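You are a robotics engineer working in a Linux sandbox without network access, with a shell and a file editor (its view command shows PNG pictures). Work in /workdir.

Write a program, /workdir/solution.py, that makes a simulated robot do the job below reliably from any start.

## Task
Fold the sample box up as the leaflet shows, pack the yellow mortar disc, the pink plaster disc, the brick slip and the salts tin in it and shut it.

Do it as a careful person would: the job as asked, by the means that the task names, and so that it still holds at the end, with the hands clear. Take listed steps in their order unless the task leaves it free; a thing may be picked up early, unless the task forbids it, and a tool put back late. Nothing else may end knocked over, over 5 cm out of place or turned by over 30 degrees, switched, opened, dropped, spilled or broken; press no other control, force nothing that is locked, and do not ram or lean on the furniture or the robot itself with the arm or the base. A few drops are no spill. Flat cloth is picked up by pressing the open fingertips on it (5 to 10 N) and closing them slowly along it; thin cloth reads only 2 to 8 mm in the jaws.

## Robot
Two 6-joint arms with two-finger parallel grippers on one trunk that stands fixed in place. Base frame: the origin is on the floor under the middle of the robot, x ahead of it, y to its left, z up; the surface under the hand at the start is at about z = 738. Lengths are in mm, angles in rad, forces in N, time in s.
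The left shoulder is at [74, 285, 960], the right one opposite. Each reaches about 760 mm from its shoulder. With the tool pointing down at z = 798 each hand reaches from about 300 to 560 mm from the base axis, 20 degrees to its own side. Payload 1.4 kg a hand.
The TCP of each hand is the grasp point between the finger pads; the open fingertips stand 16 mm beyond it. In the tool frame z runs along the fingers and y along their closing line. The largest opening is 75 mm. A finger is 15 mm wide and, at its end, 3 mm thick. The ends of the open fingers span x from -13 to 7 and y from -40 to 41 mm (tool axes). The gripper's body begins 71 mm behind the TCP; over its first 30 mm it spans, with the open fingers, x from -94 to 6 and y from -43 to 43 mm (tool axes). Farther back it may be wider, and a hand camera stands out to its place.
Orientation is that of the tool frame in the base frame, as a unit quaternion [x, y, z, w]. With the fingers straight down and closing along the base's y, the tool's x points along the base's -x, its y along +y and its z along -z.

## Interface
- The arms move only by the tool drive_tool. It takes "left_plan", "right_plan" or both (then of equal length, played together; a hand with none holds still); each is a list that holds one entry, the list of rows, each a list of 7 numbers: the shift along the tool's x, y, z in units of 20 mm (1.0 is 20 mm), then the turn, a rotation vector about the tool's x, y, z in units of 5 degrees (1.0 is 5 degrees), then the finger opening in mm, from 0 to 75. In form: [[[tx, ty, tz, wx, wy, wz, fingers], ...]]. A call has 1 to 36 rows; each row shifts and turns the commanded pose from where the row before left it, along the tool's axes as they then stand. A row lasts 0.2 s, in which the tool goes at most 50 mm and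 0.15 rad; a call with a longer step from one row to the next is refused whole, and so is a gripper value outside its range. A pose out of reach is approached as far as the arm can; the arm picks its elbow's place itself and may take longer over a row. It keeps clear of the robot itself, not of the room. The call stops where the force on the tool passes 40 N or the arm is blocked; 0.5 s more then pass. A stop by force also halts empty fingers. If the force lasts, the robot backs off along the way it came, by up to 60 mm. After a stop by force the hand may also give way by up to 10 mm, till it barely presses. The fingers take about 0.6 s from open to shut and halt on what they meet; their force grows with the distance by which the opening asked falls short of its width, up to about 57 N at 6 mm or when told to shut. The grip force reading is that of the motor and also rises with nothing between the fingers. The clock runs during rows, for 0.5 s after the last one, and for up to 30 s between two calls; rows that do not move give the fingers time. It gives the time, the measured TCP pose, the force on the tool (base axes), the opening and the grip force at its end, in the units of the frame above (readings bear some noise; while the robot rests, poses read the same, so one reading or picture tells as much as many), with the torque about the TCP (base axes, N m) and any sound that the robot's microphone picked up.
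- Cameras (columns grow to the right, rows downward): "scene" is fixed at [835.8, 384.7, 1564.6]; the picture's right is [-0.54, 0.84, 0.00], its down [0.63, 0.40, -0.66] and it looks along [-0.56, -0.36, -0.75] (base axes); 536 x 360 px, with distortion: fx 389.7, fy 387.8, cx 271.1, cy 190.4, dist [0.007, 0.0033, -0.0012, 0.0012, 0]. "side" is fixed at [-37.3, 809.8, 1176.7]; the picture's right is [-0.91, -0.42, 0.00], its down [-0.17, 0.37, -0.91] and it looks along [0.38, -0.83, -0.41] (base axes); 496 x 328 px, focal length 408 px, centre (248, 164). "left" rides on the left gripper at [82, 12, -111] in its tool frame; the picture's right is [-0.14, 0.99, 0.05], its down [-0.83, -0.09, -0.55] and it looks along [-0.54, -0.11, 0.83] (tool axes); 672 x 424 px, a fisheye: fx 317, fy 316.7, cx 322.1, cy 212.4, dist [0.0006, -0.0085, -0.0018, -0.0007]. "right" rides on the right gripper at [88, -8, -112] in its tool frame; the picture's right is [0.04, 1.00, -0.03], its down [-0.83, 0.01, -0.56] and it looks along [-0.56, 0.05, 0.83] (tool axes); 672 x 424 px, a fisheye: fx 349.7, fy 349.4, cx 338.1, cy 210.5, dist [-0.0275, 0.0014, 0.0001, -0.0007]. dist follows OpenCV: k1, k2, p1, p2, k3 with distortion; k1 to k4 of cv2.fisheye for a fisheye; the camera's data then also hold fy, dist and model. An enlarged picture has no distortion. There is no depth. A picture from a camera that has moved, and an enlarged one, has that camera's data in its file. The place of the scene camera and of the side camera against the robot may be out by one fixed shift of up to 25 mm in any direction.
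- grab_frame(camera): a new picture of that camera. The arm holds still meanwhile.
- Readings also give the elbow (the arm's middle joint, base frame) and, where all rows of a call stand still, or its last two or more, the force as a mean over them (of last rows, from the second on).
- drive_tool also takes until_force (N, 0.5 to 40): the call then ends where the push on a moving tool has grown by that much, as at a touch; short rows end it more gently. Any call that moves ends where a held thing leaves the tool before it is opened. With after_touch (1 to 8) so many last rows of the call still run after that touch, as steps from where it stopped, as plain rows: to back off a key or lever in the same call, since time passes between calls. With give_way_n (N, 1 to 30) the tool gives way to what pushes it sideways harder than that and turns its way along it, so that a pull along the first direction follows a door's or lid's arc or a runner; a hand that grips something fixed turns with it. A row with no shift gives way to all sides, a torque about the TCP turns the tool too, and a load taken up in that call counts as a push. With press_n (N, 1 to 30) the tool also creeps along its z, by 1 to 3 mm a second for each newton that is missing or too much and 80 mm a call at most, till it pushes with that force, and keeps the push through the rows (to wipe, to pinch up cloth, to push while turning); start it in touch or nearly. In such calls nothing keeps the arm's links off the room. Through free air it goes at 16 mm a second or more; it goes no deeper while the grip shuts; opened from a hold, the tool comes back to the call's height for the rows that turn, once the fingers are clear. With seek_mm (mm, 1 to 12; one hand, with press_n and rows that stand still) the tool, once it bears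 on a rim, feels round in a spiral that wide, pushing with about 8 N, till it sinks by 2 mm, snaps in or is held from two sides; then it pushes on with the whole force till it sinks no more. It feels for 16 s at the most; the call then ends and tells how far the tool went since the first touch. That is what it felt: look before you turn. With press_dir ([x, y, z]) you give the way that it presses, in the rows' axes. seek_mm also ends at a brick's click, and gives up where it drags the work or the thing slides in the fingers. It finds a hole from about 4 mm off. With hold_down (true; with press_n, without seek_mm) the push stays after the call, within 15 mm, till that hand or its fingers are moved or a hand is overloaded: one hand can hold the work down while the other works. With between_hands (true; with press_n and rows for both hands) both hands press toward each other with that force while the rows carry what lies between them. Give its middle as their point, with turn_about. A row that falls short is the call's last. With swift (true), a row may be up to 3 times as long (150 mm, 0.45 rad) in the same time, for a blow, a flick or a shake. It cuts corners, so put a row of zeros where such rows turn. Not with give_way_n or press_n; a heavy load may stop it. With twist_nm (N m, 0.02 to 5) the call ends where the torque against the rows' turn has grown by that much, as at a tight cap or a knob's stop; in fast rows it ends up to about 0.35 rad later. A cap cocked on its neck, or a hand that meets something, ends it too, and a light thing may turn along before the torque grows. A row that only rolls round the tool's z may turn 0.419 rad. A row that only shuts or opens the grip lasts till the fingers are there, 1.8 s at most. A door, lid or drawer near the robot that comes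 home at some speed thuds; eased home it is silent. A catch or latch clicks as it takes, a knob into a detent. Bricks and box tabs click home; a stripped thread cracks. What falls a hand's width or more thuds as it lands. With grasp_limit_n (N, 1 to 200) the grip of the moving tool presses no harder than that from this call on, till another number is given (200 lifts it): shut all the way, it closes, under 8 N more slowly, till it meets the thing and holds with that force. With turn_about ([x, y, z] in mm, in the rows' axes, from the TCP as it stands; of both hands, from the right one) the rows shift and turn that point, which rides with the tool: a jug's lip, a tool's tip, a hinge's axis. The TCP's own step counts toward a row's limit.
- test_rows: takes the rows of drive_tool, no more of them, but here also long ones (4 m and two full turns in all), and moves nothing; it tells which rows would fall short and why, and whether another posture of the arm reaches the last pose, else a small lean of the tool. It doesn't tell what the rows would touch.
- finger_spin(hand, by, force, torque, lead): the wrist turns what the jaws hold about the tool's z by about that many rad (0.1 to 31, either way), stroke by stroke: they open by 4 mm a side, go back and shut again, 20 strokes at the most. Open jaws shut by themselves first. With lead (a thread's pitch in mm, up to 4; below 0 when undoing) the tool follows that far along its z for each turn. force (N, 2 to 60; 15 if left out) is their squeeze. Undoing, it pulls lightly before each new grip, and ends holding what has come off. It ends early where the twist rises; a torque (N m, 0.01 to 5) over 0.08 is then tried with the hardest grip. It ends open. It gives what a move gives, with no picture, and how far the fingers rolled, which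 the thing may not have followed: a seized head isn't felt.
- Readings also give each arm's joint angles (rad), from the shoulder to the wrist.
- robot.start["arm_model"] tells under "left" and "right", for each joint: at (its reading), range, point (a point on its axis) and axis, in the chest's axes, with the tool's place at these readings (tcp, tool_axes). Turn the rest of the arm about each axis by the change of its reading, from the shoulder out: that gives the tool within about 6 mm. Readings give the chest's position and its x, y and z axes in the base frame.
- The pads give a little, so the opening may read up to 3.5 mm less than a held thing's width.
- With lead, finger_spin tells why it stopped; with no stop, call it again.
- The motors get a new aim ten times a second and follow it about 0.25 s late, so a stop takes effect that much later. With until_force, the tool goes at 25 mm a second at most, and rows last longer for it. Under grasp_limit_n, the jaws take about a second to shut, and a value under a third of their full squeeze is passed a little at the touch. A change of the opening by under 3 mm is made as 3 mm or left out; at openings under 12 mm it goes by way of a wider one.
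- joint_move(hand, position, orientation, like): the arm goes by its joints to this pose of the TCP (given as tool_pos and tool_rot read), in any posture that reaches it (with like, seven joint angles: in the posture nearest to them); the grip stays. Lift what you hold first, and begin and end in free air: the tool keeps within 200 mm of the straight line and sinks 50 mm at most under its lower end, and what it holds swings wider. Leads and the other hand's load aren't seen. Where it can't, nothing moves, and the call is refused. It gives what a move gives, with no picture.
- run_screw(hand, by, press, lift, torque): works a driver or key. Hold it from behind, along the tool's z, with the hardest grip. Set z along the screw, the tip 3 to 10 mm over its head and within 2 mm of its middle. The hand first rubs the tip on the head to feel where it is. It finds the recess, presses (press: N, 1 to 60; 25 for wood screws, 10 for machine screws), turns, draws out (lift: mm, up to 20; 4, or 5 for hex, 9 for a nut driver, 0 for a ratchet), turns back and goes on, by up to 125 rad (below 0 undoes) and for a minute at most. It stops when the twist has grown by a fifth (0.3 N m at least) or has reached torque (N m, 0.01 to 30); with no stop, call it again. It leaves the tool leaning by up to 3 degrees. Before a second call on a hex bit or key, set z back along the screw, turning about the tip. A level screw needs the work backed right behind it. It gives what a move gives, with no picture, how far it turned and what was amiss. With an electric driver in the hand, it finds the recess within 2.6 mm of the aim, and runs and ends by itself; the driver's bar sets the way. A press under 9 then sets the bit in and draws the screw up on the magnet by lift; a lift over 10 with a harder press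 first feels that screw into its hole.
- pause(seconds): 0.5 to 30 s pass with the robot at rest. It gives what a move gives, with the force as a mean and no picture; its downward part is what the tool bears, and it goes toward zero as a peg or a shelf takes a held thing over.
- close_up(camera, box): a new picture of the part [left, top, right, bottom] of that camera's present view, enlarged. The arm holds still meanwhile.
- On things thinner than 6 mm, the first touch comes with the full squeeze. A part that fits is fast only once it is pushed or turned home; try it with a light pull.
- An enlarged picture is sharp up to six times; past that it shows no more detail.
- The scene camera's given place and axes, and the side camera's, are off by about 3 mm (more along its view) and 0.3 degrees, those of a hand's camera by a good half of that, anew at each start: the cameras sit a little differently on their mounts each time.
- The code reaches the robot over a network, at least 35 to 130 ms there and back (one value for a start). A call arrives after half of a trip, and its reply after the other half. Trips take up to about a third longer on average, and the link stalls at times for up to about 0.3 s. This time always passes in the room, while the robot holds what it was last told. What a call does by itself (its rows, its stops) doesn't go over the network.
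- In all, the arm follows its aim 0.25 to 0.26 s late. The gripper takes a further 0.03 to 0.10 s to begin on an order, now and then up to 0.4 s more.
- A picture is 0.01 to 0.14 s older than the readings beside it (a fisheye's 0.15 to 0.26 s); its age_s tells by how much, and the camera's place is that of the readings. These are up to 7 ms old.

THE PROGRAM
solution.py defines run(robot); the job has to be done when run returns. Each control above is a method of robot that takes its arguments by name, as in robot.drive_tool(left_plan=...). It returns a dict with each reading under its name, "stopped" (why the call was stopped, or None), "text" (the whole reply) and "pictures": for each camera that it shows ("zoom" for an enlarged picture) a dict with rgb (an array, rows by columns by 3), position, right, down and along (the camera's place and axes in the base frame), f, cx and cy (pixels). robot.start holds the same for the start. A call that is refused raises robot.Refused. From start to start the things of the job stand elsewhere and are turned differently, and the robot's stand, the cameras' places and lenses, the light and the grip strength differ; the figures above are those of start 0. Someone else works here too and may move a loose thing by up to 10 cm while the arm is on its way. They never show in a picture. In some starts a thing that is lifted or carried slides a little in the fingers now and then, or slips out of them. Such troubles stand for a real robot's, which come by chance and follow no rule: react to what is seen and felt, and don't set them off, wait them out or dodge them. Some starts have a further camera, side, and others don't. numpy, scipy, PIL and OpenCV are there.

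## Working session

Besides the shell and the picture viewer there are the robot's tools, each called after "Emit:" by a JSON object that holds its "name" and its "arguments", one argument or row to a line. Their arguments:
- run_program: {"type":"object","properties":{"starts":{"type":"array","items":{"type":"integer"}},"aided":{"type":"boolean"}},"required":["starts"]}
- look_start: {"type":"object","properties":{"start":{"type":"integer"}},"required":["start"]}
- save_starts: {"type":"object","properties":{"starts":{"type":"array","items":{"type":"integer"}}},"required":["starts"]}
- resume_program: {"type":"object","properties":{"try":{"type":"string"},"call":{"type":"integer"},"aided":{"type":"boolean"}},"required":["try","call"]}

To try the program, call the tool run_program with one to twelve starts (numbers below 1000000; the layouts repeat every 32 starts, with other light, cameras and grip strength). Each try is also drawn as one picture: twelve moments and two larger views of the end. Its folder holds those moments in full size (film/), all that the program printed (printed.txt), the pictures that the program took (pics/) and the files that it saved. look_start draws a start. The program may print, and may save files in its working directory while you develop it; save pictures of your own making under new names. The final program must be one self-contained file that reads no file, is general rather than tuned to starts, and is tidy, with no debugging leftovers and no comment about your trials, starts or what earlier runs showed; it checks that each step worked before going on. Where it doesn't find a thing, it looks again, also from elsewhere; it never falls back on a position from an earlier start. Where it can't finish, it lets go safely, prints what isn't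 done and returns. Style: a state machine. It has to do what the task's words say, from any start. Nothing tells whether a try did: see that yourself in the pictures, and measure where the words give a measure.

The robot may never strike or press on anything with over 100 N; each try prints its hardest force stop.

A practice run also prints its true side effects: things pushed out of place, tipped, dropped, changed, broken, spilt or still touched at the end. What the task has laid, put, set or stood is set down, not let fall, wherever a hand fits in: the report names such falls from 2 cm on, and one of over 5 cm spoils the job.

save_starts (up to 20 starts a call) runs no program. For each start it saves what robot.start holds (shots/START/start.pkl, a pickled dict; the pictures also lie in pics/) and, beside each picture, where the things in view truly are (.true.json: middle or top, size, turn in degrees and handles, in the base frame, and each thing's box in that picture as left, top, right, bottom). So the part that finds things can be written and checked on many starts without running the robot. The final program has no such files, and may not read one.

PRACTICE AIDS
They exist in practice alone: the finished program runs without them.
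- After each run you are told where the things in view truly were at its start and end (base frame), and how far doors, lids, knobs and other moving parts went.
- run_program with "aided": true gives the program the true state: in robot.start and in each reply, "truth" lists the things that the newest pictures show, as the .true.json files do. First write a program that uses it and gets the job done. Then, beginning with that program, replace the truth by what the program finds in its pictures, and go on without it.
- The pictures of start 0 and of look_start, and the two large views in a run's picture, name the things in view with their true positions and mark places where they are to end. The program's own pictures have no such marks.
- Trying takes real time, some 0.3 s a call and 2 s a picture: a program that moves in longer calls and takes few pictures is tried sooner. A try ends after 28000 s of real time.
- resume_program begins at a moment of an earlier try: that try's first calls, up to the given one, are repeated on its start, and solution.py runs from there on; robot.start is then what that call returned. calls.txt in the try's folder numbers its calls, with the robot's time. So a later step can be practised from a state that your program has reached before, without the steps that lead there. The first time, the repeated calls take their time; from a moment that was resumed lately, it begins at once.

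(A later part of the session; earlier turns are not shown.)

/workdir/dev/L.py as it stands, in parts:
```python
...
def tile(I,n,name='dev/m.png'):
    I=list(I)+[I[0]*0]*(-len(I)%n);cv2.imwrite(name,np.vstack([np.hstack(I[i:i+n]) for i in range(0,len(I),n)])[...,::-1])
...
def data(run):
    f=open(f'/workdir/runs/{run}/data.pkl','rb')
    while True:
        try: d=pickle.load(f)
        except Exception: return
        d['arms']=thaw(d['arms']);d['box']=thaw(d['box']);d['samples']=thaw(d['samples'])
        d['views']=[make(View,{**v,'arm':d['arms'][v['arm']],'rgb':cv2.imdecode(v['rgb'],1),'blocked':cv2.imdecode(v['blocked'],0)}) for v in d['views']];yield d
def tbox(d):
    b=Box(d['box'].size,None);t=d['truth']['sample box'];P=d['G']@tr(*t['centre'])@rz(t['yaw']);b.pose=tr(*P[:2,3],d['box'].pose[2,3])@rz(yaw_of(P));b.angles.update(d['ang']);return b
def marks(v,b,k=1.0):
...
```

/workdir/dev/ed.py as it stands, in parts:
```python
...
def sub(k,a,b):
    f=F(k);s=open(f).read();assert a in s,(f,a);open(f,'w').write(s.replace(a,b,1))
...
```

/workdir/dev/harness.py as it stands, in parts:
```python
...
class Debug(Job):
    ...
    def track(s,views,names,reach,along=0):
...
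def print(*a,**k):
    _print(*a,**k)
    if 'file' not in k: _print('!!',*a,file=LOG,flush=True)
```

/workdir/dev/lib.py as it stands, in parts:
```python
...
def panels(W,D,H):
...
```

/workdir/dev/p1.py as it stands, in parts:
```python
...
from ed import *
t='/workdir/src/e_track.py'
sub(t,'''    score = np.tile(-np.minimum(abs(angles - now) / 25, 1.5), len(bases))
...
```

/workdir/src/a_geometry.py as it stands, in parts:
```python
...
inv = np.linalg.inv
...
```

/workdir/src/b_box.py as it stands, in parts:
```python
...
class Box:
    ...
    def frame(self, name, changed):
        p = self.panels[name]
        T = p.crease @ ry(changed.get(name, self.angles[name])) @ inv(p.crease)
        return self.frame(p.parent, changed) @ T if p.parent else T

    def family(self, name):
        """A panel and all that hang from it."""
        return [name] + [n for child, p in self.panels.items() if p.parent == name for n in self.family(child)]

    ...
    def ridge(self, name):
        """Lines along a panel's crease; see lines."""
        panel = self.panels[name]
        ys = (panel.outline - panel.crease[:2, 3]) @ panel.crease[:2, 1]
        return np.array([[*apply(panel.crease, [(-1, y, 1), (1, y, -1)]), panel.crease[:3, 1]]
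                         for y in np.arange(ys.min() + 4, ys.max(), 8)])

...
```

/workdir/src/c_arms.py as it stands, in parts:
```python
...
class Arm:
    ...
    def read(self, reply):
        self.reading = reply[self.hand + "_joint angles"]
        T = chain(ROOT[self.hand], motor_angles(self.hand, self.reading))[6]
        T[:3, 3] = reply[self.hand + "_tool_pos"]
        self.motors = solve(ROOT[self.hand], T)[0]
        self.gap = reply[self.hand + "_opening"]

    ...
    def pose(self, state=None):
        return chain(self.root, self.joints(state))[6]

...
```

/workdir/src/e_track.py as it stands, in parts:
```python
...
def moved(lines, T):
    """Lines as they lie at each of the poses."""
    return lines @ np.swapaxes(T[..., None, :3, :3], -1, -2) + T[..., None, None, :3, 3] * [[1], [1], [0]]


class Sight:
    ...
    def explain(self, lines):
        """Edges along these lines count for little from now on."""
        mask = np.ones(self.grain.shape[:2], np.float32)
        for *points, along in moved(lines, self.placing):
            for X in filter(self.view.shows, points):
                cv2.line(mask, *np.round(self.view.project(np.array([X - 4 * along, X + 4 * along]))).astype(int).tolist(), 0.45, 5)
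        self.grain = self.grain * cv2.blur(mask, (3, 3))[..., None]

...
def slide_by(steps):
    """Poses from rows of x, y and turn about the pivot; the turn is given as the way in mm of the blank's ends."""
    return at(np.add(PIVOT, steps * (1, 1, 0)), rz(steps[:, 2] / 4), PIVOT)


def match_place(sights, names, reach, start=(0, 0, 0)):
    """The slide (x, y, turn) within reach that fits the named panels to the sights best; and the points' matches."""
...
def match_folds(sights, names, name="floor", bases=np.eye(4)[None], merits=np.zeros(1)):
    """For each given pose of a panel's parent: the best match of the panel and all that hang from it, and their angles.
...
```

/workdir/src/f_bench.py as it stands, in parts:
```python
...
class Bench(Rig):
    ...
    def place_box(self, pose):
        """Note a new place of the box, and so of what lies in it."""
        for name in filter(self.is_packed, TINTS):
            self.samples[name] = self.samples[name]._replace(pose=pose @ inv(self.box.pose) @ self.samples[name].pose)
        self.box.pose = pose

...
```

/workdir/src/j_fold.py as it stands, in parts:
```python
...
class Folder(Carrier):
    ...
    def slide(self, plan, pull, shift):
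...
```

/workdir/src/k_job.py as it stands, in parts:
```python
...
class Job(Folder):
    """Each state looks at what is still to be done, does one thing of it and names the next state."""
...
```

```bash
cd /workdir; for d in runs/085_* runs/082_* runs/077_*; do echo -n "$d: "; grep -E "^[0-9]+ track" $d/log.txt | grep -oE "(wing|side)[LR]:[-0-9]+/[-0-9]+\([-0-9]+\)" | tr '\n' ' '; echo; done | cut -c1-400
```

```text
runs/085_start21: sideR:96/96(30) sideR:96/96(32) sideL:94/94(38) sideL:92/90(37) sideL:90/90(25) sideR:96/96(45) sideR:90/90(40) sideR:92/90(37) sideL:90/90(35) sideL:92/90(38) wingR:100/99(48) wingL:98/97(29) 
runs/085_start23: sideL:96/96(48) sideL:90/90(50) sideL:90/90(52) sideL:90/90(45) wingR:130/103(42) wingL:98/100(37) wingR:130/102(-7) 
runs/085_start24: sideR:96/95(47) sideL:96/95(52) sideL:92/90(47) sideL:92/91(53) sideL:90/90(51) sideL:90/89(49) wingR:102/100(38) wingL:102/103(34) 
runs/085_start27: sideR:96/96(40) sideL:96/96(39) sideL:92/90(35) sideL:92/90(39) sideL:90/90(41) wingL:96/99(32) wingR:96/94(31) 
runs/085_start31: sideL:96/95(51) sideL:90/90(45) sideR:96/95(34) sideL:90/90(39) sideL:90/91(51) sideL:90/90(46) wingR:104/98(46) wingL:66/102(29) wingL:102/102(30) 
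runs/085_start37: sideR:96/96(34) sideR:90/89(40) sideL:96/95(42) sideR:90/90(46) sideL:90/90(40) sideR:90/90(35) sideL:90/90(51) sideL:90/91(45) wingR:106/102(46) wingL:96/98(39) 
runs/085_start42: sideL:90/90(53) sideL:90/90(57) sideL:92/91(51) sideL:90/90(52) sideR:96/95(43) wingR:106/102(47) wingL:100/100(34) 
runs/085_start43: sideL:96/96(62) sideL:90/90(67) sideL:90/90(51) sideL:90/90(43) sideL:90/90(44) wingR:74/70(45) wingR:106/103(46) wingL:102/103(25) 
runs/085_start45: sideL:94/95(40) sideL:90/90(53) sideR:98/96(36) sideL:90/90(48) sideL:90/90(44) wingR:106/103(43) wingL:66/102(34) wingL:66/102(34) wingL:82/83(33) 
runs/085_start48: sideL:92/94(15) sideL:92/90(24) sideL:90/90(28) sideL:90/90(33) sideL:92/91(46) sideL:90/90(46) sideL:90/90(40) wingR:82/81(18) wingR:96/93(44) wingL:98/98(29) 
runs/082_start19: sideL:96/96(56) sideL:90/90(59) sideL:90/90(56) sideL:90/90(44) sideL:90/90(52) wingR:94/91(57) wingL:96/99(33) 
runs/082_start21: sideR:96/96(29) sideR:96/96(31) sideL:94/94(38) sideL:90/90(38) sideL:88/89(24) sideR:96/95(31) sideL:88/89(34) sideR:90/90(24) sideR:92/90(25) sideR:92/90(34) sideL:90/90(24) sideR:92/90(38) sideL:92/90(21) wingR:104/103(48) wingL:6/5(27) wingL:8/5(31) wingL:8/5(31) wingL:8/5(29) wingL:6/5(30) wingL:10/5(30) wingL:10/5(30) 
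runs/082_start22: sideL:90/91(60) sideL:90/90(55) sideL:90/90(54) sideL:90/90(49) sideR:92/90(46) sideR:92/90(41) wingL:94/95(38) 
runs/082_start23: sideL:96/96(47) 
runs/082_start24: sideL:96/95(55) sideL:90/91(58) sideL:90/90(57) sideL:92/91(52) sideL:90/90(47) wingR:106/103(43) wingL:96/98(35) 
runs/082_start25: sideR:92/89(42) sideL:96/96(59) sideR:92/90(39) sideL:90/91(56) sideL:90/90(55) wingR:102/100(49) wingL:98/99(37) 
runs/082_start26: sideL:90/90(30) sideL:90/90(43) sideL:90/89(47) sideL:90/90(48) sideL:90/90(36) wingR:104/103(37) wingL:98/99(32) 
runs/082_start27: sideR:96/96(45) sideR:90/90(42) sideL:96/95(45) sideL:92/90(39) sideL:92/90(49) 
runs/082_start30: sideL:4/0(38) sideL:96/96(34) sideL:90/90(35) sideR:96/95(31) sideL:90/90(33) sideL:90/90(55) sideR:92/91(36) sideL:90/90(50) sideL:90/90(50) sideR:92/91(40) wingR:106/102(45) wingL:96/99(35) 
runs/082_start31: sideL:0/0(51) sideL:0/0(49) sideL:0/0(48) sideL:0/0(51) sideL:0/0(51) sideL:0/0(47) sideL:0/0(48) 
runs/077_start10: sideL:90/90(62) sideL:90/90(61) sideL:90/90(57) sideL:90/90(53) sideL:90/90(54) sideL:90/90(51) wingL:98/101(26) wingR:106/103(34) 
runs/077_start13: sideL:96/95(46) sideL:90/89(55) sideR:98/96(39) sideL:90/90(44) sideL:90/90(43) wingL:102/100(17) 
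runs/077_start14: sideL:84/85(41) sideL:86/86(43) sideL:96/96(61) sideL:90/90(40) sideR:96/95(39) sideL:90/90(50) sideL:90/90(45) sideL:90/90(48) wingL:94/96(23) wingR:106/103(29) 
runs/077_start15: sideL:92/90(52) sideL:88/90(42) sideR:98/95(41) sideL:90/90(47) sideR:90/90(33) sideR:92/91(46) sideL:92/90(47) sideL:92/90(49) wingL:102/103(21) wingR:104/100(31) 
runs/077_start16: sideL:94/94(34) sideL:90/90(33) sideL:90/91(43) sideL:92/90(45) sideL:90/90(50) sideL:90/90(56) sideL:90/90(52) wingL:100/100(20) wingR:118/-19(-9) 
runs/077_start18: sideL:94/95(51) sideL:90/90(61) sideL:90/90(51) sideL:92/90(48) wingL:6/7(45) wingR:96/96(28) wingL:96/95(25) 
runs/077_start19: sideL:16/14(80) sideL:96/95(60) sideL:90/90(59) sideL:90/90(59) sideL:90/90(47) sideL:90/91(50) sideL:90/90(39) 
runs/077_start21: sideL:2/0(17) sideL:2/0(19) sideL:2/0(17) sideL:2/0(15) sideL:2/0(20) sideL:2/0(20) sideL:0/0(19) 
runs/077_start22: sideL:90/90(59) sideL:90/90(57) sideL:92/91(52) sideL:90/90(48) sideR:90/90(48) 
runs/077_start5: sideR:98/96(33) sideR:90/90(41) sideL:96/95(42) sideR:90/91(43) sideL:90/90(39) sideL:90/90(25) sideR:92/91(44) sideR:92/90(48) sideL:90/90(48) sideL:90/90(49) wingL:100/100(23) wingR:106/103(29) 
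```

```bash
cd /workdir; cat src/e_track.py src/h_watch.py
```

```text
# --------------------------------------------------------------------------
# Following the box as it is moved and folded
# --------------------------------------------------------------------------

FOLD_RANGES = {"side": (0, 135), "front ear": (-70, 140), "back ear": (-70, 140), "wing": (0, 135), "front": (0, 92),
               "top": (0, 95), "inner": (0, 125), "back": (0, 95), "lid": (-50, 96), "flap": (-10, 125)}


def moved(lines, T):
    """Lines as they lie at each of the poses."""
    return lines @ np.swapaxes(T[..., None, :3, :3], -1, -2) + T[..., None, None, :3, 3] * [[1], [1], [0]]


class Sight:
    """The edges in a view, to be matched with those of the box."""

    def __init__(self, view, box):
        self.view, self.box = view, box
        self.placing = inv(view.pose()) @ box.pose
        image = np.log(cv2.GaussianBlur(view.rgb.astype(np.float32), (0, 0), 1.0) + 20)
        square = (slopes(np.dstack([image[..., 1], 1.5 * tint(image)]), view.blocked == 0) ** 2).sum(-1)
        grain = square / (np.sqrt(abs(square)) + 0.02) ** 2
        self.sharp = self.grain = np.dstack([grain.real, grain.imag]).astype(np.float32)

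    def blur(self, pixels):
        self.grain = cv2.GaussianBlur(self.sharp, (0, 0), pixels) * np.float32(np.hypot(1, pixels / 2.5))

    def open_to(self, lines, names):
        return ~self.box.hides(lines[..., :2, :].mean(-2), inv(self.placing)[:3, 3], names)

    def explain(self, lines):
        """Edges along these lines count for little from now on."""
        mask = np.ones(self.grain.shape[:2], np.float32)
        for *points, along in moved(lines, self.placing):
            for X in filter(self.view.shows, points):
                cv2.line(mask, *np.round(self.view.project(np.array([X - 4 * along, X + 4 * along]))).astype(int).tolist(), 0.45, 5)
        self.grain = self.grain * cv2.blur(mask, (3, 3))[..., None]

    def match(self, T, lines):
        """For each pose and each line: above zero where an edge runs that way, zero out of view."""
        first, second, along = np.moveaxis(moved(lines, self.placing @ T), 2, 0)
        pixels = self.view.project(np.array([first, second, first + along]))
        way = (pixels[2] - pixels[0]) @ (1j, 1) * norm(first, axis=-1) / self.view.lens["f"]
        grain = np.array([cv2.remap(self.grain, u.astype(np.float32), None, cv2.INTER_LINEAR) for u in pixels[:2]]) @ (1, 1j)
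        fits = -(grain * np.exp(-2j * np.angle(way))).real
        return self.view.shows(first) * np.minimum(abs(way), 1) * (0.7 * fits.max(0) + 0.4 * fits.min(0) - 0.2)


def slide_by(steps):
    """Poses from rows of x, y and turn about the pivot; the turn is given as the way in mm of the blank's ends."""
    return at(np.add(PIVOT, steps * (1, 1, 0)), rz(steps[:, 2] / 4), PIVOT)


def match_place(sights, names, reach, start=(0, 0, 0)):
    """The slide (x, y, turn) within reach that fits the named panels to the sights best; and the points' matches."""
    box = sights[0].box
    lines = np.vstack([moved(box.lines(name), T) for name, T in box.frames().items() if name in names])
    lines[:, :2, 2] = np.maximum(lines[:, :2, 2], HALF)
    shown = [lines[sight.open_to(lines, box.panels)] for sight in sights]
    step = 0.8 * np.sqrt(reach)
    best, count = np.array(start, float), int(reach / step)
    while True:
        steps = best + step * np.array(list(product(range(-count, count + 1), repeat=3)))
        every, matches = 1 + count // 4, []
        for sight, lines in zip(sights, shown):
            sight.blur(max(0.7, 0.7 * step))
            matches.append(sight.match(slide_by(steps), lines[::every]))
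        matches = np.hstack(matches)
        k = (every * matches.sum(1) - 3 * norm(steps - start, axis=1) / reach).argmax()
        best, step, count = steps[k], step / 2, 2
        if step < 0.3:
            return best, matches[k], shown


def match_folds(sights, names, name="floor", bases=np.eye(4)[None], merits=np.zeros(1)):
    """For each given pose of a panel's parent: the best match of the panel and all that hang from it, and their angles.

    Only the named panels may have turned. With each angle comes the match of that panel's family.
    """
    box = sights[0].box
    panel, now = box.panels[name], box.angles[name]
    fixed = set(box.panels) - {member for other in names for member in box.family(other)}
    angles = np.arange(*FOLD_RANGES[name.rstrip("LR")], 15 if name == "top" else 2.0) if name in names else np.array([now])
    T = (bases[:, None] @ panel.crease @ ry(angles) @ inv(panel.crease)).reshape(-1, 4, 4)
    doubt = 1 + 0.04 * sum(len(box.marks[member]) for member in box.family(name))
    score = np.tile(-doubt * np.minimum(abs(angles - now) / 40, 1), len(bases))
    lines = box.lines(name)
    if name not in fixed and len(lines):
        placed = moved(lines, T)
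        score += sum((sight.match(T, lines) * sight.open_to(placed, fixed)).sum(1) for sight in sights)
        score -= (placed[..., 0, 2] < -5).sum(1)
    merits = np.repeat(merits, len(angles)) + score
    children = [child for child, p in box.panels.items() if p.parent == name and not fixed >= set(box.family(child))]
    kept = np.argsort(-merits)[:40 if children else 400]
    score, results = score[kept], [{} for _ in kept]
    for child in children:
        gains, found = match_folds(sights, names, child, T[kept], merits[kept])
        score += gains
        for result, more in zip(results, found):
            result.update(more)
    best, found = np.full(len(bases), -50.0), [{}] * len(bases)
    for k, total, result in zip(kept, score, results):
        base, turn = divmod(k, len(angles))
        if total > best[base]:
            best[base], found[base] = total, {name: (angles[turn], total), **result}
    return best, found


# --------------------------------------------------------------------------
# Keeping the things in view
# --------------------------------------------------------------------------

# x, y, z, azimuth, tilt and roll of the left hand; the right hand mirrors it.
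SURVEY_POSES = ((300, 250, 980, 0, 0, 0), (330, 230, 1000, -5, 28, 0), (330, 230, 980, 0, 10, -80),
                (330, 230, 980, 0, 10, 80), (240, 140, 950, -20, -8, 0))


class Watcher(Planner):
    """Finds the things, and finds them again after each step."""

    def __init__(self, robot):
        super().__init__(robot)
        self.doubted = False

    def park(self):
        for hand in sorted(HANDS, key=lambda hand: -SIDE[hand] * self.arms[hand].pose()[1, 3]):
            self.travel(hand, rest_pose(hand))

    def make_way(self, hand, poses):
        """Take the other hand to rest, well clear of a hand that is to pass through the poses."""
        arm, other = self.arms[hand], self.arms[OTHER[hand]]
        balls = arm_balls(arm.root, arm.reach(np.array(poses))[0], 75.0)
        for outward in (0, 25, 50, 75):
            rest = rest_pose(other.hand, outward)
            if ball_gap(balls, arm_balls(other.root, other.reach(rest)[0], 75.0)).min() > 60:
                break
        self.travel(other.hand, rest)

    def arrive(self, ways):
        """Bring hands to ways of the base frame; a hand that is in the way goes to rest first."""
        def gap(hand):
            arm, way = self.arms[hand], ways[hand]
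            return ball_gap(arm_balls(arm.root, arm.reach(way.pose)[0], way.opening), self.arms[OTHER[hand]].balls())

        order = sorted(ways, key=gap, reverse=True)
        if gap(order[0]) < 40:
            self.make_way(order[0], [ways[order[0]].pose])
        for hand in order:
            self.travel(hand, ways[hand].pose, ways[hand].opening)

    def look_round(self):
        self.park()
        views = []
        for x, y, z, azimuth, tilt, roll in SURVEY_POSES:
            for hand, s in SIDE.items():
                self.travel(hand, at((x, s * y, z), tool(s * azimuth, tilt, s * roll)), 75)
            views += self.look()
        return views

    def look_closely(self, hand, count=7):
        """Pictures of the flat blank's edges from near by, in postures as unlike each other as can be."""
        arm, uniform = self.arms[hand], self.random.uniform
        self.travel(OTHER[hand], rest_pose(OTHER[hand]))
        spots = apply(self.box.pose, 0.9 * self.random.choice(self.box.rims()[0], 400) + (0, 0, 65))
        poses = at(spots, tool(uniform(-90, 30, 400) * SIDE[hand], uniform(-15, 35, 400), uniform(-90, 90, 400)))
        q, margin = arm.reach(poses)
        unlike = np.where((margin > 6) & (self.clearance(hand, q, 75.0) > 35), 1000 + margin, 0)
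        views = []
        for _ in range(min(count, (unlike > 0).sum())):
            k = unlike.argmax()
            with suppress(Trouble):
                self.travel(hand, poses[k], 75)
                views += self.look([hand])
            unlike = np.minimum(unlike, norm((q - q[k]) * (2, 2, 2, 1, 2, 0.5), axis=1))
        return views

    def fit_blank(self, box, views, reaches):
        share = adjust(box, self.arms, views, reaches)
        for arm in self.arms.values():
            if share < 0.55:
                arm.calibrate(np.zeros(30))
            arm.aim = arm.joints()
        if share < 0.55:
            raise Trouble("the flat box isn't found")
        card = apply(box.pose, level_grid(np.linspace(-box.a, box.a, 20), np.linspace(-box.b, box.L, 40), HALF))
        for arm in self.arms.values():
            plans = [view.plan(card) for view in views if view.arm is arm]
            arm.white = np.median(tint(np.vstack([colours[seen] for colours, seen in plans])), 0)
        self.box, self.table = box, Table(views, box)

    def find_all(self):
        """Find the flat blank, the table and the samples, and learn the arms' flaws on the way."""
        self.box = None
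        views = self.look_round()
        box = spot_blank(views, [USUAL_SIZE * k for k in (0.93, 1, 1.07)], range(-90, 91, 4))
        self.fit_blank(box, views, (40, 40, 30, 30, 20, 20, 12, 12, 8, 5, 3, 3))
        self.samples = self.samples_in(views, TINTS, (430, -150), (330, 480))
        for hand in HANDS:
            views += self.look_closely(hand)
        self.fit_blank(box, views, (16, 12, 8, 5, 3, 3))

    def samples_in(self, views, names, middle, reach):
        middle = np.asarray(middle)[:2]
        return find_samples(views, names, middle - reach, middle + reach, self.table)

    def vantage(self, hand, target, distance=210, azimuth=0):
        """A pose from which a hand's camera looks down on a point of the base frame."""
        azimuths, tilts, scales = (v.ravel() for v in np.meshgrid(range(-75, 76, 15), range(-20, 51, 10), (1, 0.8, 1.2)))
        poses = at(target, tool(azimuths, tilts), (-60, 0, 0))
        poses[:, :3, 3] -= distance * scales[:, None] * poses[:, :3, 2]
        q, margin = self.arms[hand].reach(poses)
        worth = (np.minimum(np.minimum(margin, (self.clearance(hand, q, 75.0, alone=True) - 20) / 3), AMPLE)
                 - abs(azimuths - azimuth) / 60 - abs(tilts + 10) / 20 - 4 * abs(scales - 1))
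        return Way(poses[worth.argmax()], 75)

    def locate(self, sights, names, reach, least=0.17, start=(0, 0, 0)):
        """The slide that takes the named panels to where the sights show them, or None."""
        slide, matches, _ = match_place(sights, names, reach, start)
        return slide if matches.sum() > least * max(np.count_nonzero(matches), 50) else None

    def track(self, views, names, reach, along=0):
        """Find the box within reach of a place, and the angles of the named panels. Tells whether it is found."""
        box = self.box
        fixed = set(box.panels) - {member for name in names for member in box.family(name)}
        sights = [Sight(view, box) for view in views]
        slide = self.locate(sights, fixed, reach, start=(0, along, 0))
        if slide is None:
            return False
        if names:
            for sight in sights:
                own, _, shown = match_place([sight], fixed, 2, slide)
                sight.placing = sight.placing @ slide_by(own[None])[0]
                sight.explain(np.vstack(shown + [moved(box.ridge(name), box.frame(name, {})) for name in names
                                                 if box.panels[name].parent in fixed]))
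            folds = match_folds(sights, names)[1][0]
            box.angles.update({name: folds[name][0] for name in names if name in folds})
        self.place_box(box.pose @ slide_by(slide[None])[0])
        return True

    def observe(self, names=(), reach=20):
        """Look at the box with both hands: where it lies, and how far the named panels are folded.

        Once the back wall is creased, the lid may hover above the table, so it is measured every time.
        """
        box = self.box
        names = sorted({*names, *(LID_PANELS[:2] if box.angles["flap"] > 42 else ())})
        for azimuth, distance, along in ((0, 210, 0), (40, 210, 0), (20, 280, 0), (0, 230, 170), (0, 230, -170)):
            ys = {"left": max(170, apply(box.frame("lid", {}), (0, box.f + 40, 0))[1]), "right": -50}
            self.arrive({hand: self.vantage(hand, apply(box.pose, (0, y + along, 0)), distance, -SIDE[hand] * azimuth)
                         for hand, y in ys.items()})
            views = self.look()
            if self.track(views, names, reach, along) or self.track(views, names, 120, along):
                return views
        raise Trouble("the box isn't found")

    def glance(self):
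        """Make sure, from where the hands are, that the box still lies where it was seen.

        This view is a poor one, so it raises no doubt twice in a row: a full look has come in between.
        """
        slide = self.locate([Sight(view, self.box) for view in self.look()], self.box.panels, 16, least=0.09)
        self.doubted = not self.doubted and (slide is None or norm(slide[:2]) > 11)
        if self.doubted:
            raise Trouble("the box isn't where it was")

    def seek(self, name):
        """Find a sample that isn't where it was."""
        if name in self.samples:
            place = self.samples[name].pose[:3, 3]
            hand = "left" if place[1] > 100 else "right"
            self.arrive({hand: self.vantage(hand, place, 240)})
            found = self.samples_in(self.look([hand]), [name], place, 140)
            if found:
                return self.samples.update(found)
        found = self.samples_in(self.look_round(), [name], (430, -150), (330, 480))
        if not found:
            raise Trouble(f"the {name} isn't found")
        self.samples.update(found)
```

```bash
cd /workdir; cat dev/L.py; cat src/b_box.py
```

```text
import glob,pickle,json,time,sys,os
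os.environ['OMP_NUM_THREADS']='1'
for _f in sorted(glob.glob('/workdir/src/*.py')): exec(compile(open(_f).read(),_f,'exec'))
np.set_printoptions(precision=1,suppress=True,linewidth=220)
def make(cls,d): o=cls.__new__(cls);o.__dict__.update(d);return o
def start(s): return pickle.load(open(f'/workdir/shots/{s%32}/start.pkl','rb'))
def truth0(s): return {t['name']:t for f in glob.glob(f'/workdir/shots/{s%32}/pics/*.true.json') for t in json.load(open(f))['things']}
def survey(s):
    T,V=pickle.load(open(f'runs/060_start{s}/survey.pkl','rb'));arms={h:Arm(h,start(s)) for h in HANDS}
    V=[make(View,{**v,'arm':arms[v['arm']]}) for v in V]
    b=spot_blank(V,[USUAL_SIZE*k for k in (.93,1,1.07)],range(-90,91,4));q=adjust(b,arms,V,(40,40,30,30,20,20,12,12,8,5,3,3))
    return T,arms,V,b,q
def tile(I,n,name='dev/m.png'):
    I=list(I)+[I[0]*0]*(-len(I)%n);cv2.imwrite(name,np.vstack([np.hstack(I[i:i+n]) for i in range(0,len(I),n)])[...,::-1])
def remask(v):
    X,r=arm_balls(v.arm.root,v.arm.joints(v.state),75.);X=apply(inv(v.pose()),X)
    for p,u,r in zip(X,v.project(X),1.3*r+2):
        if p[2]>.3*norm(p) and norm(p)>2.5*r: cv2.circle(v.blocked,tuple(int(a) for a in u),int(v.lens['f']*r/norm(p)),1,-1)
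def mosaic(V,b,tb=None,S={},c=2.6):
    import warnings;warnings.simplefilter('ignore')
    G=level_grid(np.arange(950,50,-c),np.arange(720,-640,-c),b.pose[2,3]);C,K=map(np.array,zip(*[v.plan(G) for v in V]));C[~K]=np.nan
    im=np.nan_to_num(np.exp(np.nanmedian(C,0))-8).clip(0,255).astype(np.uint8)
    if tb: im[abs(tb.inside(G))<2]=(0,255,0);im[abs(tb.room(G)-3)<2]=(255,0,0)
    for n,s in S.items(): G[...,2]=s.pose[2,3]-5;im[abs(s.distance(G)-6)<1.5]={'y':(255,255,0),'p':(255,0,255),'b':(255,0,0),'s':(0,255,255)}[n[0]]
    return im
exec(open('/workdir/dev/harness.py').read().split('class Debug')[0])
def snap(run,n=None):
    S=pickle.load(open(f'/workdir/runs/{run}/snap.pkl','rb'));j=Job.__new__(Job);j.__dict__.update(thaw(pickle.loads(S[n or max(S)])));return j
def data(run):
    f=open(f'/workdir/runs/{run}/data.pkl','rb')
    while True:
        try: d=pickle.load(f)
        except Exception: return
        d['arms']=thaw(d['arms']);d['box']=thaw(d['box']);d['samples']=thaw(d['samples'])
        d['views']=[make(View,{**v,'arm':d['arms'][v['arm']],'rgb':cv2.imdecode(v['rgb'],1),'blocked':cv2.imdecode(v['blocked'],0)}) for v in d['views']];yield d
def tbox(d):
    b=Box(d['box'].size,None);t=d['truth']['sample box'];P=d['G']@tr(*t['centre'])@rz(t['yaw']);b.pose=tr(*P[:2,3],d['box'].pose[2,3])@rz(yaw_of(P));b.angles.update(d['ang']);return b
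def marks(v,b,k=1.0):
    s=Sight(v,b);im=cv2.resize(v.rgb,None,fx=k,fy=k,interpolation=cv2.INTER_CUBIC);s.blur(.7)
    for n,T in b.frames().items():
        L=b.lines(n)
        if not len(L): continue
        m=s.match(T[None],L)[0]*s.open_to(moved(L,T),b.panels)
        for u,q in zip((v.project(apply(s.placing@T,L[:,0]))+.5)*k,m):
            if q: cv2.circle(im,(int(u[0]),int(u[1])),1,(0,255,0) if q>.3 else (255,255,0) if q>0 else (255,0,0),-1)
    return im
def run_views(run,count=24):
    """the survey's views, rebuilt from the pictures of a run"""
    S=pickle.load(open(f'/workdir/runs/{run}/snap.pkl','rb'));n=sorted(S)[1];j=snap(run,n);br={v.arm.hand:v.bracket for v in next(d for d in data(run) if d['kind']=='track')['views']}
    F=[f for f in sorted(glob.glob(f'/workdir/runs/{run}/pics/*.json')) if 0<int(os.path.basename(f).split('_')[0])<=n and 'true' not in f and ('left' in f or 'right' in f)][:count]
    def load(f):
        p=json.load(open(f));h=f[:-5].split('_')[-1];g=tr(*p['position']);g[:3,:3]=Rotation.from_matrix(np.transpose([p['right'],p['down'],p['along']])).as_matrix()
        a=j.arms[h];a.motors=solve(ROOT[h],g@inv(br[h]))[0];a.forget();a.gap=75;p['rgb']=cv2.imread(f[:-4]+'png')[...,::-1];return p,h
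    V=[]
    for i,f in enumerate(F):
        if i<10: load(F[i^1])
        p,h=load(f)
        if i>=10: a=j.arms[OTHER[h]];a.motors=solve(ROOT[a.hand],rest_pose(a.hand))[0];a.forget()
        V.append(View(p,h,j.arms))
    return j,V
# --------------------------------------------------------------------------
# The box
# --------------------------------------------------------------------------

Panel = namedtuple("Panel", "parent crease outline cut")
HALF = 1.5
PIVOT = (0.0, 80.0, 0.0)
LID_PANELS = ("back", "lid", "flap")


class Box:
    """The card's panels, their fold angles and the place of the whole."""

    def __init__(self, size, pose):
        self.pose = pose
        self.resize(size)
        self.angles = dict.fromkeys(self.panels, 0.0)
        self.marks = {}
        for name, p in self.panels.items():
            counts = (norm(np.roll(p.outline, -1, 0) - p.outline, axis=1) / 6).astype(int)
            self.marks[name] = np.array([k + (i + 0.5) / counts[k] for k in p.cut for i in range(counts[k])])

    def resize(self, size):
        """Lay out the flat blank. A crease frame has y along the crease and x towards the parent."""
        self.size = np.array(size, float)
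        W, D, H, front_ear, back_ear = size
        a, b = W / 2, D / 2
        f, w = b + H, H - 7.3
        L, roll, end = f + D - 11, f + 7, f + H + 5.9
        self.a, self.b, self.H, self.f, self.L, self.w, self.end = a, b, H, f, L, w, end
        tab, half = 0.6 * (a - 8), 0.09 * W
        self.panels = {}

        def add(name, parent, crease, outline, cut):
            self.panels[name] = Panel(parent, crease, np.array(outline, float), list(cut))

        def both(points):
            return points + [(-x, y) for x, y in points[::-1]]

        add("floor", None, np.eye(4), both([(a, -b), (a, b)]), [])
        add("front", "floor", tr(0, -b) @ rz(90), both([(a, -b), (a + 1, -f)]), [0, 2])
        add("top", "front", tr(0, -f) @ rz(90), both([(a - 3, -f), (a - 3, -roll)]), [0, 2])
        add("inner", "top", tr(0, -roll) @ rz(90),
            both([(a - 3, -roll), (a - 6, -end), (tab + half + 1, -end), (tab + half - 1, -end - 3),
                  (tab - half + 1, -end - 3), (tab - half - 1, -end)]), range(11))
        add("back", "floor", tr(0, b) @ rz(-90), both([(a, b), (a, f)]), [0, 2])
        add("lid", "back", tr(0, f) @ rz(-90), both([(a - 4, f), (a - 4, L)]), [])
        add("flap", "lid", tr(0, L) @ rz(-90), both([(a - 9, L), (a - 21, L + w + 0.4)]), range(3))
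        for side, s in (("L", -1), ("R", 1)):
            flip, inward, c = np.array([s, 1]), rz(90 + 90 * s), b - 3.5
            add("side" + side, "floor", tr(s * a) @ inward, flip * [(a, -c), (a + H, -c), (a + H, c), (a, c)], [1])
            for ear, d, far in (("front ear", -1, c + 0.27 * W + front_ear), ("back ear", 1, f + back_ear)):
                add(ear + side, "side" + side, tr(s * a, d * c) @ rz(-90 * d), np.array([s, d]) * [
                    (a + 3, c), (a + 3, far), (a + H - 11.5, far), (a + H - 1.5, far - 20), (a + H - 1.5, c)], range(4))
            add("wing" + side, "lid", tr(s * (a - 5)) @ inward, flip * (np.array([
                (0, 5), (0.2 * w, 6.5), (0.43 * w, 13), (0.6 * w, 23), (0.8 * w, 37), (w, 54),
                (w, L - f - 23), (0, L - f - 5.5)]) + (a - 5, f)), range(7))

    def frames(self, changed=None):
        """For each panel, the pose that takes its points from the flat blank to their place in the box frame."""
        angles = {**self.angles, **(changed or {})}
        T = {None: np.eye(4)}
        for name, p in self.panels.items():
            T[name] = T[p.parent] @ p.crease @ ry(angles[name]) @ inv(p.crease)
        del T[None]
        return T

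    def frame(self, name, changed):
        p = self.panels[name]
        T = p.crease @ ry(changed.get(name, self.angles[name])) @ inv(p.crease)
        return self.frame(p.parent, changed) @ T if p.parent else T

    def family(self, name):
        """A panel and all that hang from it."""
        return [name] + [n for child, p in self.panels.items() if p.parent == name for n in self.family(child)]

    def flat(self, changed=None):
        """The panels that lie on the table, or that a light touch lays there."""
        return [name for name, T in self.frames(changed).items() if T[2, 2] > 0.93]

    def walls(self):
        """The walls that stand."""
        return [name for name in ("sideL", "sideR", "front") if abs(self.angles[name] - 90) < 20]

    def rim(self, name):
        """Points on a panel's cut edges and the outward directions there, on the flat blank."""
        outline, marks = self.panels[name].outline, self.marks[name]
        k = marks.astype(int)
        edge = (np.roll(outline, -1, 0) - outline)[k]
        outward = edge[:, ::-1] * (1, -1) / norm(edge, axis=1)[:, None]
        outward *= np.sign(cv2.contourArea(outline.astype(np.float32), True))
        return np.pad([outline[k] + marks[:, None] % 1 * edge, outward], ((0, 0), (0, 0), (0, 1)))

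    def rims(self):
        """Points on all cut edges, each with its outward direction and its panel's normal, in the box frame."""
        found = []
        for name, T in self.frames().items():
            X, outward = self.rim(name)
            found.append([apply(T, X), outward @ T[:3, :3].T, np.tile(T[:3, 2], (len(X), 1))])
        return np.concatenate(found, 1)

    def ridge(self, name):
        """Lines along a panel's crease; see lines."""
        panel = self.panels[name]
        ys = (panel.outline - panel.crease[:2, 3]) @ panel.crease[:2, 1]
        return np.array([[*apply(panel.crease, [(-1, y, 1), (1, y, -1)]), panel.crease[:3, 1]]
                         for y in np.arange(ys.min() + 4, ys.max(), 8)])

    def lines(self, name):
        """What a picture may show of a panel's edges: rows of a point on either face and a direction, on the flat blank."""
        X, outward = self.rim(name)
        lines = np.stack([X + (0, 0, HALF + 0.2), X - (0, 0, HALF + 0.2), np.cross(outward, (0, 0, 1))], 1)
        return np.vstack([lines, self.ridge(name)]) if self.angles[name] > 50 else lines

    def shadow(self):
        """Points on the table under the panels' outlines, in the box frame."""
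        shares = np.linspace(0, 1, 8)[:, None, None]
        corners = [apply(T, np.pad(self.panels[name].outline, ((0, 0), (0, 1)))) for name, T in self.frames().items()]
        points = np.vstack([(shares * X + (1 - shares) * np.roll(X, 1, 0)).reshape(-1, 3) for X in corners]) * (1, 1, 0)
        return points[np.unique(np.round(points / 12), axis=0, return_index=True)[1]]

    def hides(self, X, eye, names):
        """Which points lie behind the named panels, seen from the eye; all in the box frame."""
        hidden, frames = X[..., 2] < -4, self.frames()
        for name in set(names) - set(self.flat()):
            T, outline = frames[name], self.panels[name].outline
            Y, e = (X - T[:3, 3]) @ T[:3, :3], (eye - T[:3, 3]) @ T[:3, :3]
            behind = Y[..., 2] * np.sign(e[2]) < -HALF - 0.2
            Y = Y[behind]
            hit = (Y + (e - Y) * Y[:, 2:] / (Y[:, 2:] - e[2]))[:, :2]
            hidden[behind] |= ((hit > outline.min(0) - 1) & (hit < outline.max(0) + 1)).all(1)
        return hidden

    def distance(self, X, changed=None, skip=()):
        """Distance from the card of points given in the box frame."""
        d = np.full(np.shape(X)[:-1], np.inf)
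        for name, T in self.frames(changed).items():
            if name not in skip:
                outline = self.panels[name].outline
                d = np.minimum(d, block_distance((X - T[:3, 3]) @ T[:3, :3],
                                                 np.r_[outline.min(0), -HALF], np.r_[outline.max(0), HALF]))
        return d
```

```bash
cd /workdir; cat > /tmp/w1.py <<'E'
exec(open('/workdir/dev/L.py').read())
I=[]
for run,ns in (('085_start45',(543,)),('085_start31',None),('085_start23',None)):
    for d in data(run):
        if d['kind']=='track' and any('wing' in n for n in d['names']) and (ns is None or d['n'] in ns):
            v=d['views'][0];b=tbox(d);print(run,d['n'],d['names'],(inv(b.pose)@v.pose())[:3,3])
            I.append(marks(v,b))
tile(I[:6],2)
E
python3 /tmp/w1.py
```

```text
085_start45 543 ['back', 'lid', 'wingL'] [-196.3  214.6  286.7]
085_start31 420 ['back', 'lid', 'wingR'] [-138.   208.6  318.4]
085_start31 469 ['back', 'lid', 'wingL'] [-194.7  216.6  287. ]
085_start31 489 ['back', 'lid', 'wingL'] [-191.5  215.1  286.1]
085_start23 416 ['back', 'lid', 'wingR'] [-143.8  193.   317.1]
085_start23 465 ['back', 'lid', 'wingL'] [-197.6  191.9  288.9]
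```

View /workdir/dev/m.png

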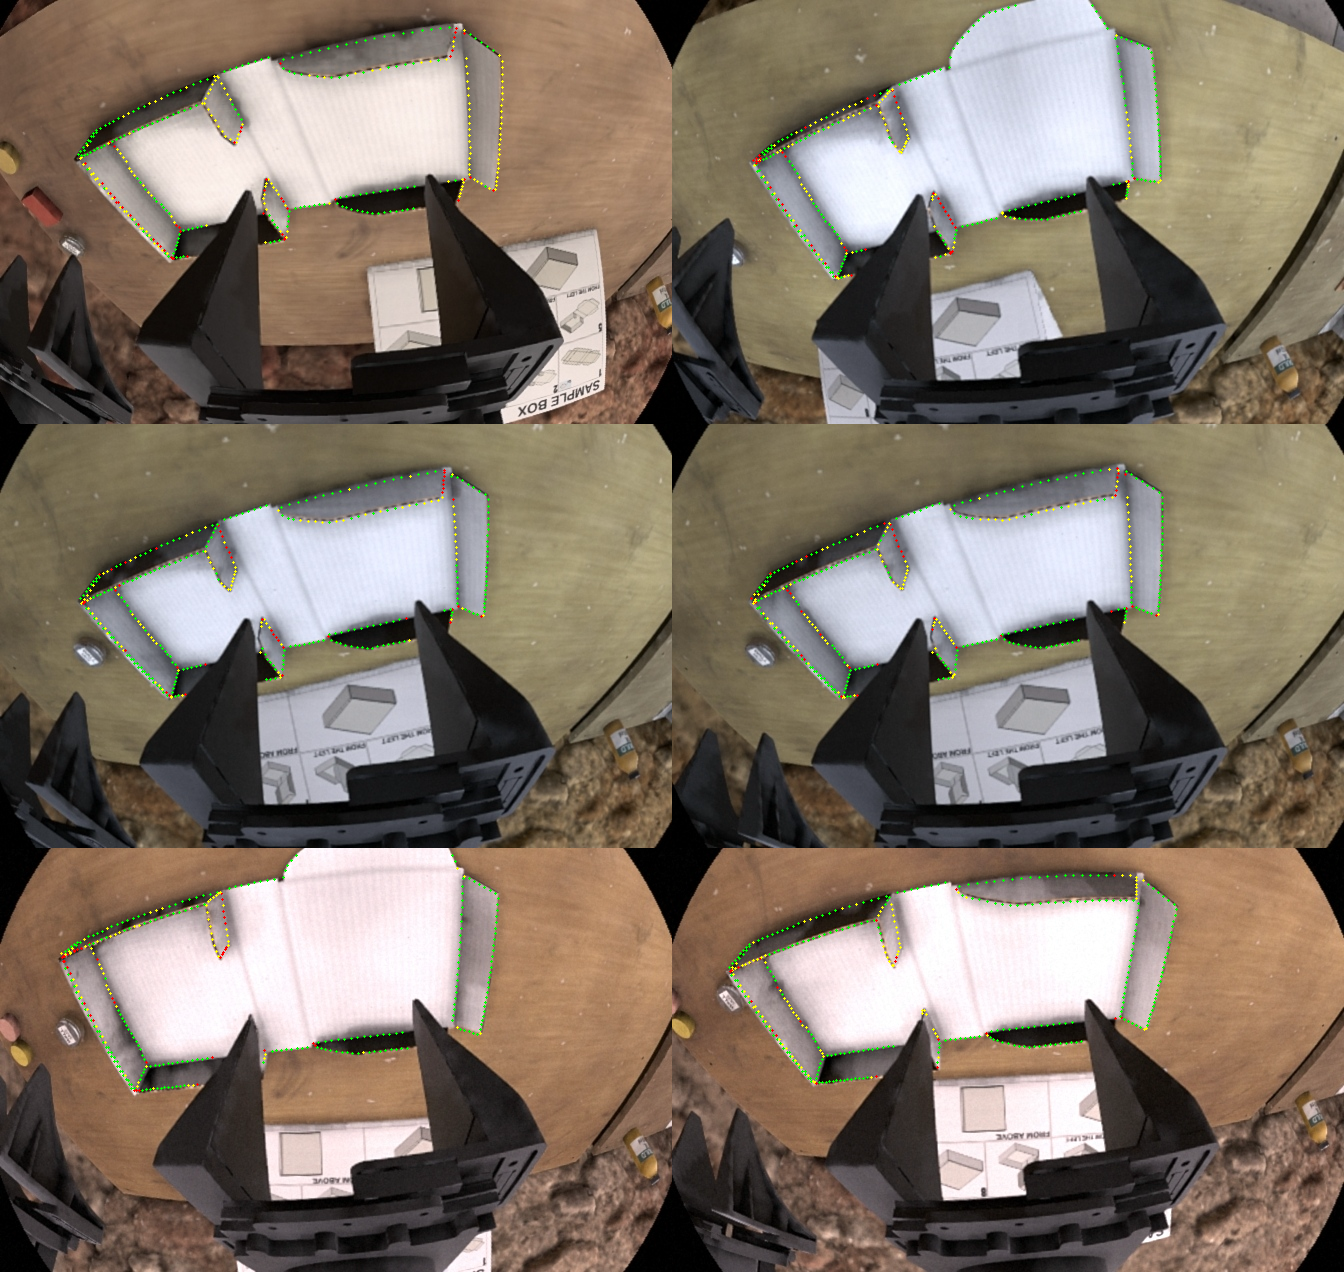

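```bash
cd /workdir; cat dev/ed.py; cat > /tmp/w2.py <<'E'
exec(open('/workdir/dev/L.py').read())
for run in sorted(glob.glob('runs/08[245]_*')+glob.glob('runs/077_*')):
    out=[]
    for d in data(run[5:]):
        if d['kind']=='track' and any('wing' in n for n in d['names']):
            j=Job.__new__(Job);j.box=d['box'];j.samples={};j.arms=d['arms']
            if not j.track(d['views'],d['names'],d['reach']): continue
            out+=[f"{n[-1]}{j.box.angles[n]:.0f}/{d['ang'][n]:.0f}"+'!'*int(abs(j.box.angles[n]-d['ang'][n])>9) for n in d['names'] if 'wing' in n]
            out+=[f"({n}{j.box.angles[n]:.0f}/{d['ang'][n]:.0f})" for n in ('back','lid') if abs(j.box.angles[n]-d['ang'][n])>5]
    if out: print(run[5:],*out)
E
python3 - <<'E'
exec(open('/workdir/dev/ed.py').read())
sub('h','''        if names:
            for sight in sights:
                own, _, shown = match_place([sight], fixed, 2, slide)
                sight.placing = sight.placing @ slide_by(own[None])[0]
                sight.explain(np.vstack(shown + [moved(box.ridge(name), box.frame(name, {})) for name in names
                                                 if box.panels[name].parent in fixed]))
            folds = match_folds(sights, names)[1][0]
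            box.angles.update({name: folds[name][0] for name in names if name in folds})
        self.place_box(box.pose @ slide_by(slide[None])[0])
        return True
''','''        if names:
            for sight in sights:
                own, _, shown = match_place([sight], fixed, 2, slide)
                sight.placing = sight.placing @ slide_by(own[None])[0]
                sight.explain(np.vstack(shown))
            self.measure(sights, [name for name in names if "wing" not in name])
            self.measure(sights, [name for name in names if "wing" in name])
        self.place_box(box.pose @ slide_by(slide[None])[0])
        return True

    def measure(self, sights, names):
        """Find the angles of the named panels. A crease whose place is known is not to be taken for a panel's edge."""
        box = self.box
        for sight, name in product(sights, names):
            if box.panels[name].parent in box.fixed(names):
                sight.explain(moved(box.ridge(name), box.frame(name, {})))
        folds = match_folds(sights, names)[1][0]
        box.angles.update({name: folds[name][0] for name in names if name in folds})
''')
sub('h','''        fixed = set(box.panels) - {member for name in names for member in box.family(name)}
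''','''        fixed = box.fixed(names)
''')
sub('e_t','''    fixed = set(box.panels) - {member for other in names for member in box.family(other)}
''','''    fixed = box.fixed(names)
''') if 0 else None
s=open('/workdir/src/e_track.py').read().replace('''set(box.panels) - {member for other in names for member in box.family(other)}''','box.fixed(names)');open('/workdir/src/e_track.py','w').write(s)
sub('b','''    def flat(self, changed=None):''','''    def fixed(self, names):
        """The panels that stay in place when the named ones turn."""
        return set(self.panels) - {member for name in names for member in self.family(name)}

    def flat(self, changed=None):''')
E
time python3 /tmp/w2.py
```

```text
import glob
def F(k): return glob.glob(f'/workdir/src/{k}_*.py')[0] if len(k)==1 else k
def sub(k,a,b):
    f=F(k);s=open(f).read();assert a in s,(f,a);open(f,'w').write(s.replace(a,b,1))
def span(k,a,b,new):
    """replace from the start of a up to (not including) b"""
    f=F(k);s=open(f).read();i=s.index(a);j=s.index(b,i+1) if b else len(s);open(f,'w').write(s[:i]+new+s[j:])
077_start10 L98/101 R106/103
077_start13 L104/100 (lid-6/-1) R14/0! (lid-6/-1) R14/0! (lid-6/-1) R16/0! (lid-6/-1) R16/0! (lid-6/-1) R16/0! (lid-6/-1) R18/0! (lid-6/-1) R18/0! (lid-6/-1)
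077_start14 L94/96 R106/103
077_start15 L102/103 R104/100
077_start16 L102/100 R116/41!
077_start18 L6/7 R96/96 L96/95
077_start5 L100/100 R106/103
082_start19 R94/91 L96/99
082_start21 R104/103 L10/5 L10/5 L8/5 L8/5 L8/5 L8/5 L8/5
082_start22 R76/73 R102/100 L94/95
082_start24 R104/103 L100/98
082_start25 R102/100 L98/99
082_start26 R104/103 (back6/1) (lid-8/-1) L98/99
082_start30 R106/102 L96/99
085_start21 R100/99 L98/97
085_start23 R106/103 L98/100
085_start24 R80/77 (back10/4) (lid-8/-1) R102/100 L104/103
085_start27 L102/99 (back10/1) (lid-12/-1) R72/74 (back8/1) (lid-10/-1) R90/94
085_start31 R102/98 L102/102 L102/102
085_start37 R104/102 L96/98
085_start42 R54/46 R106/102 L100/100
085_start43 R74/70 R106/103 L102/103
085_start45 R108/103 L102/102 L102/102 L82/83
085_start48 R84/81 R96/93 L100/98
real	0m49.452s
user	0m48.091s
sys	0m1.455s
```

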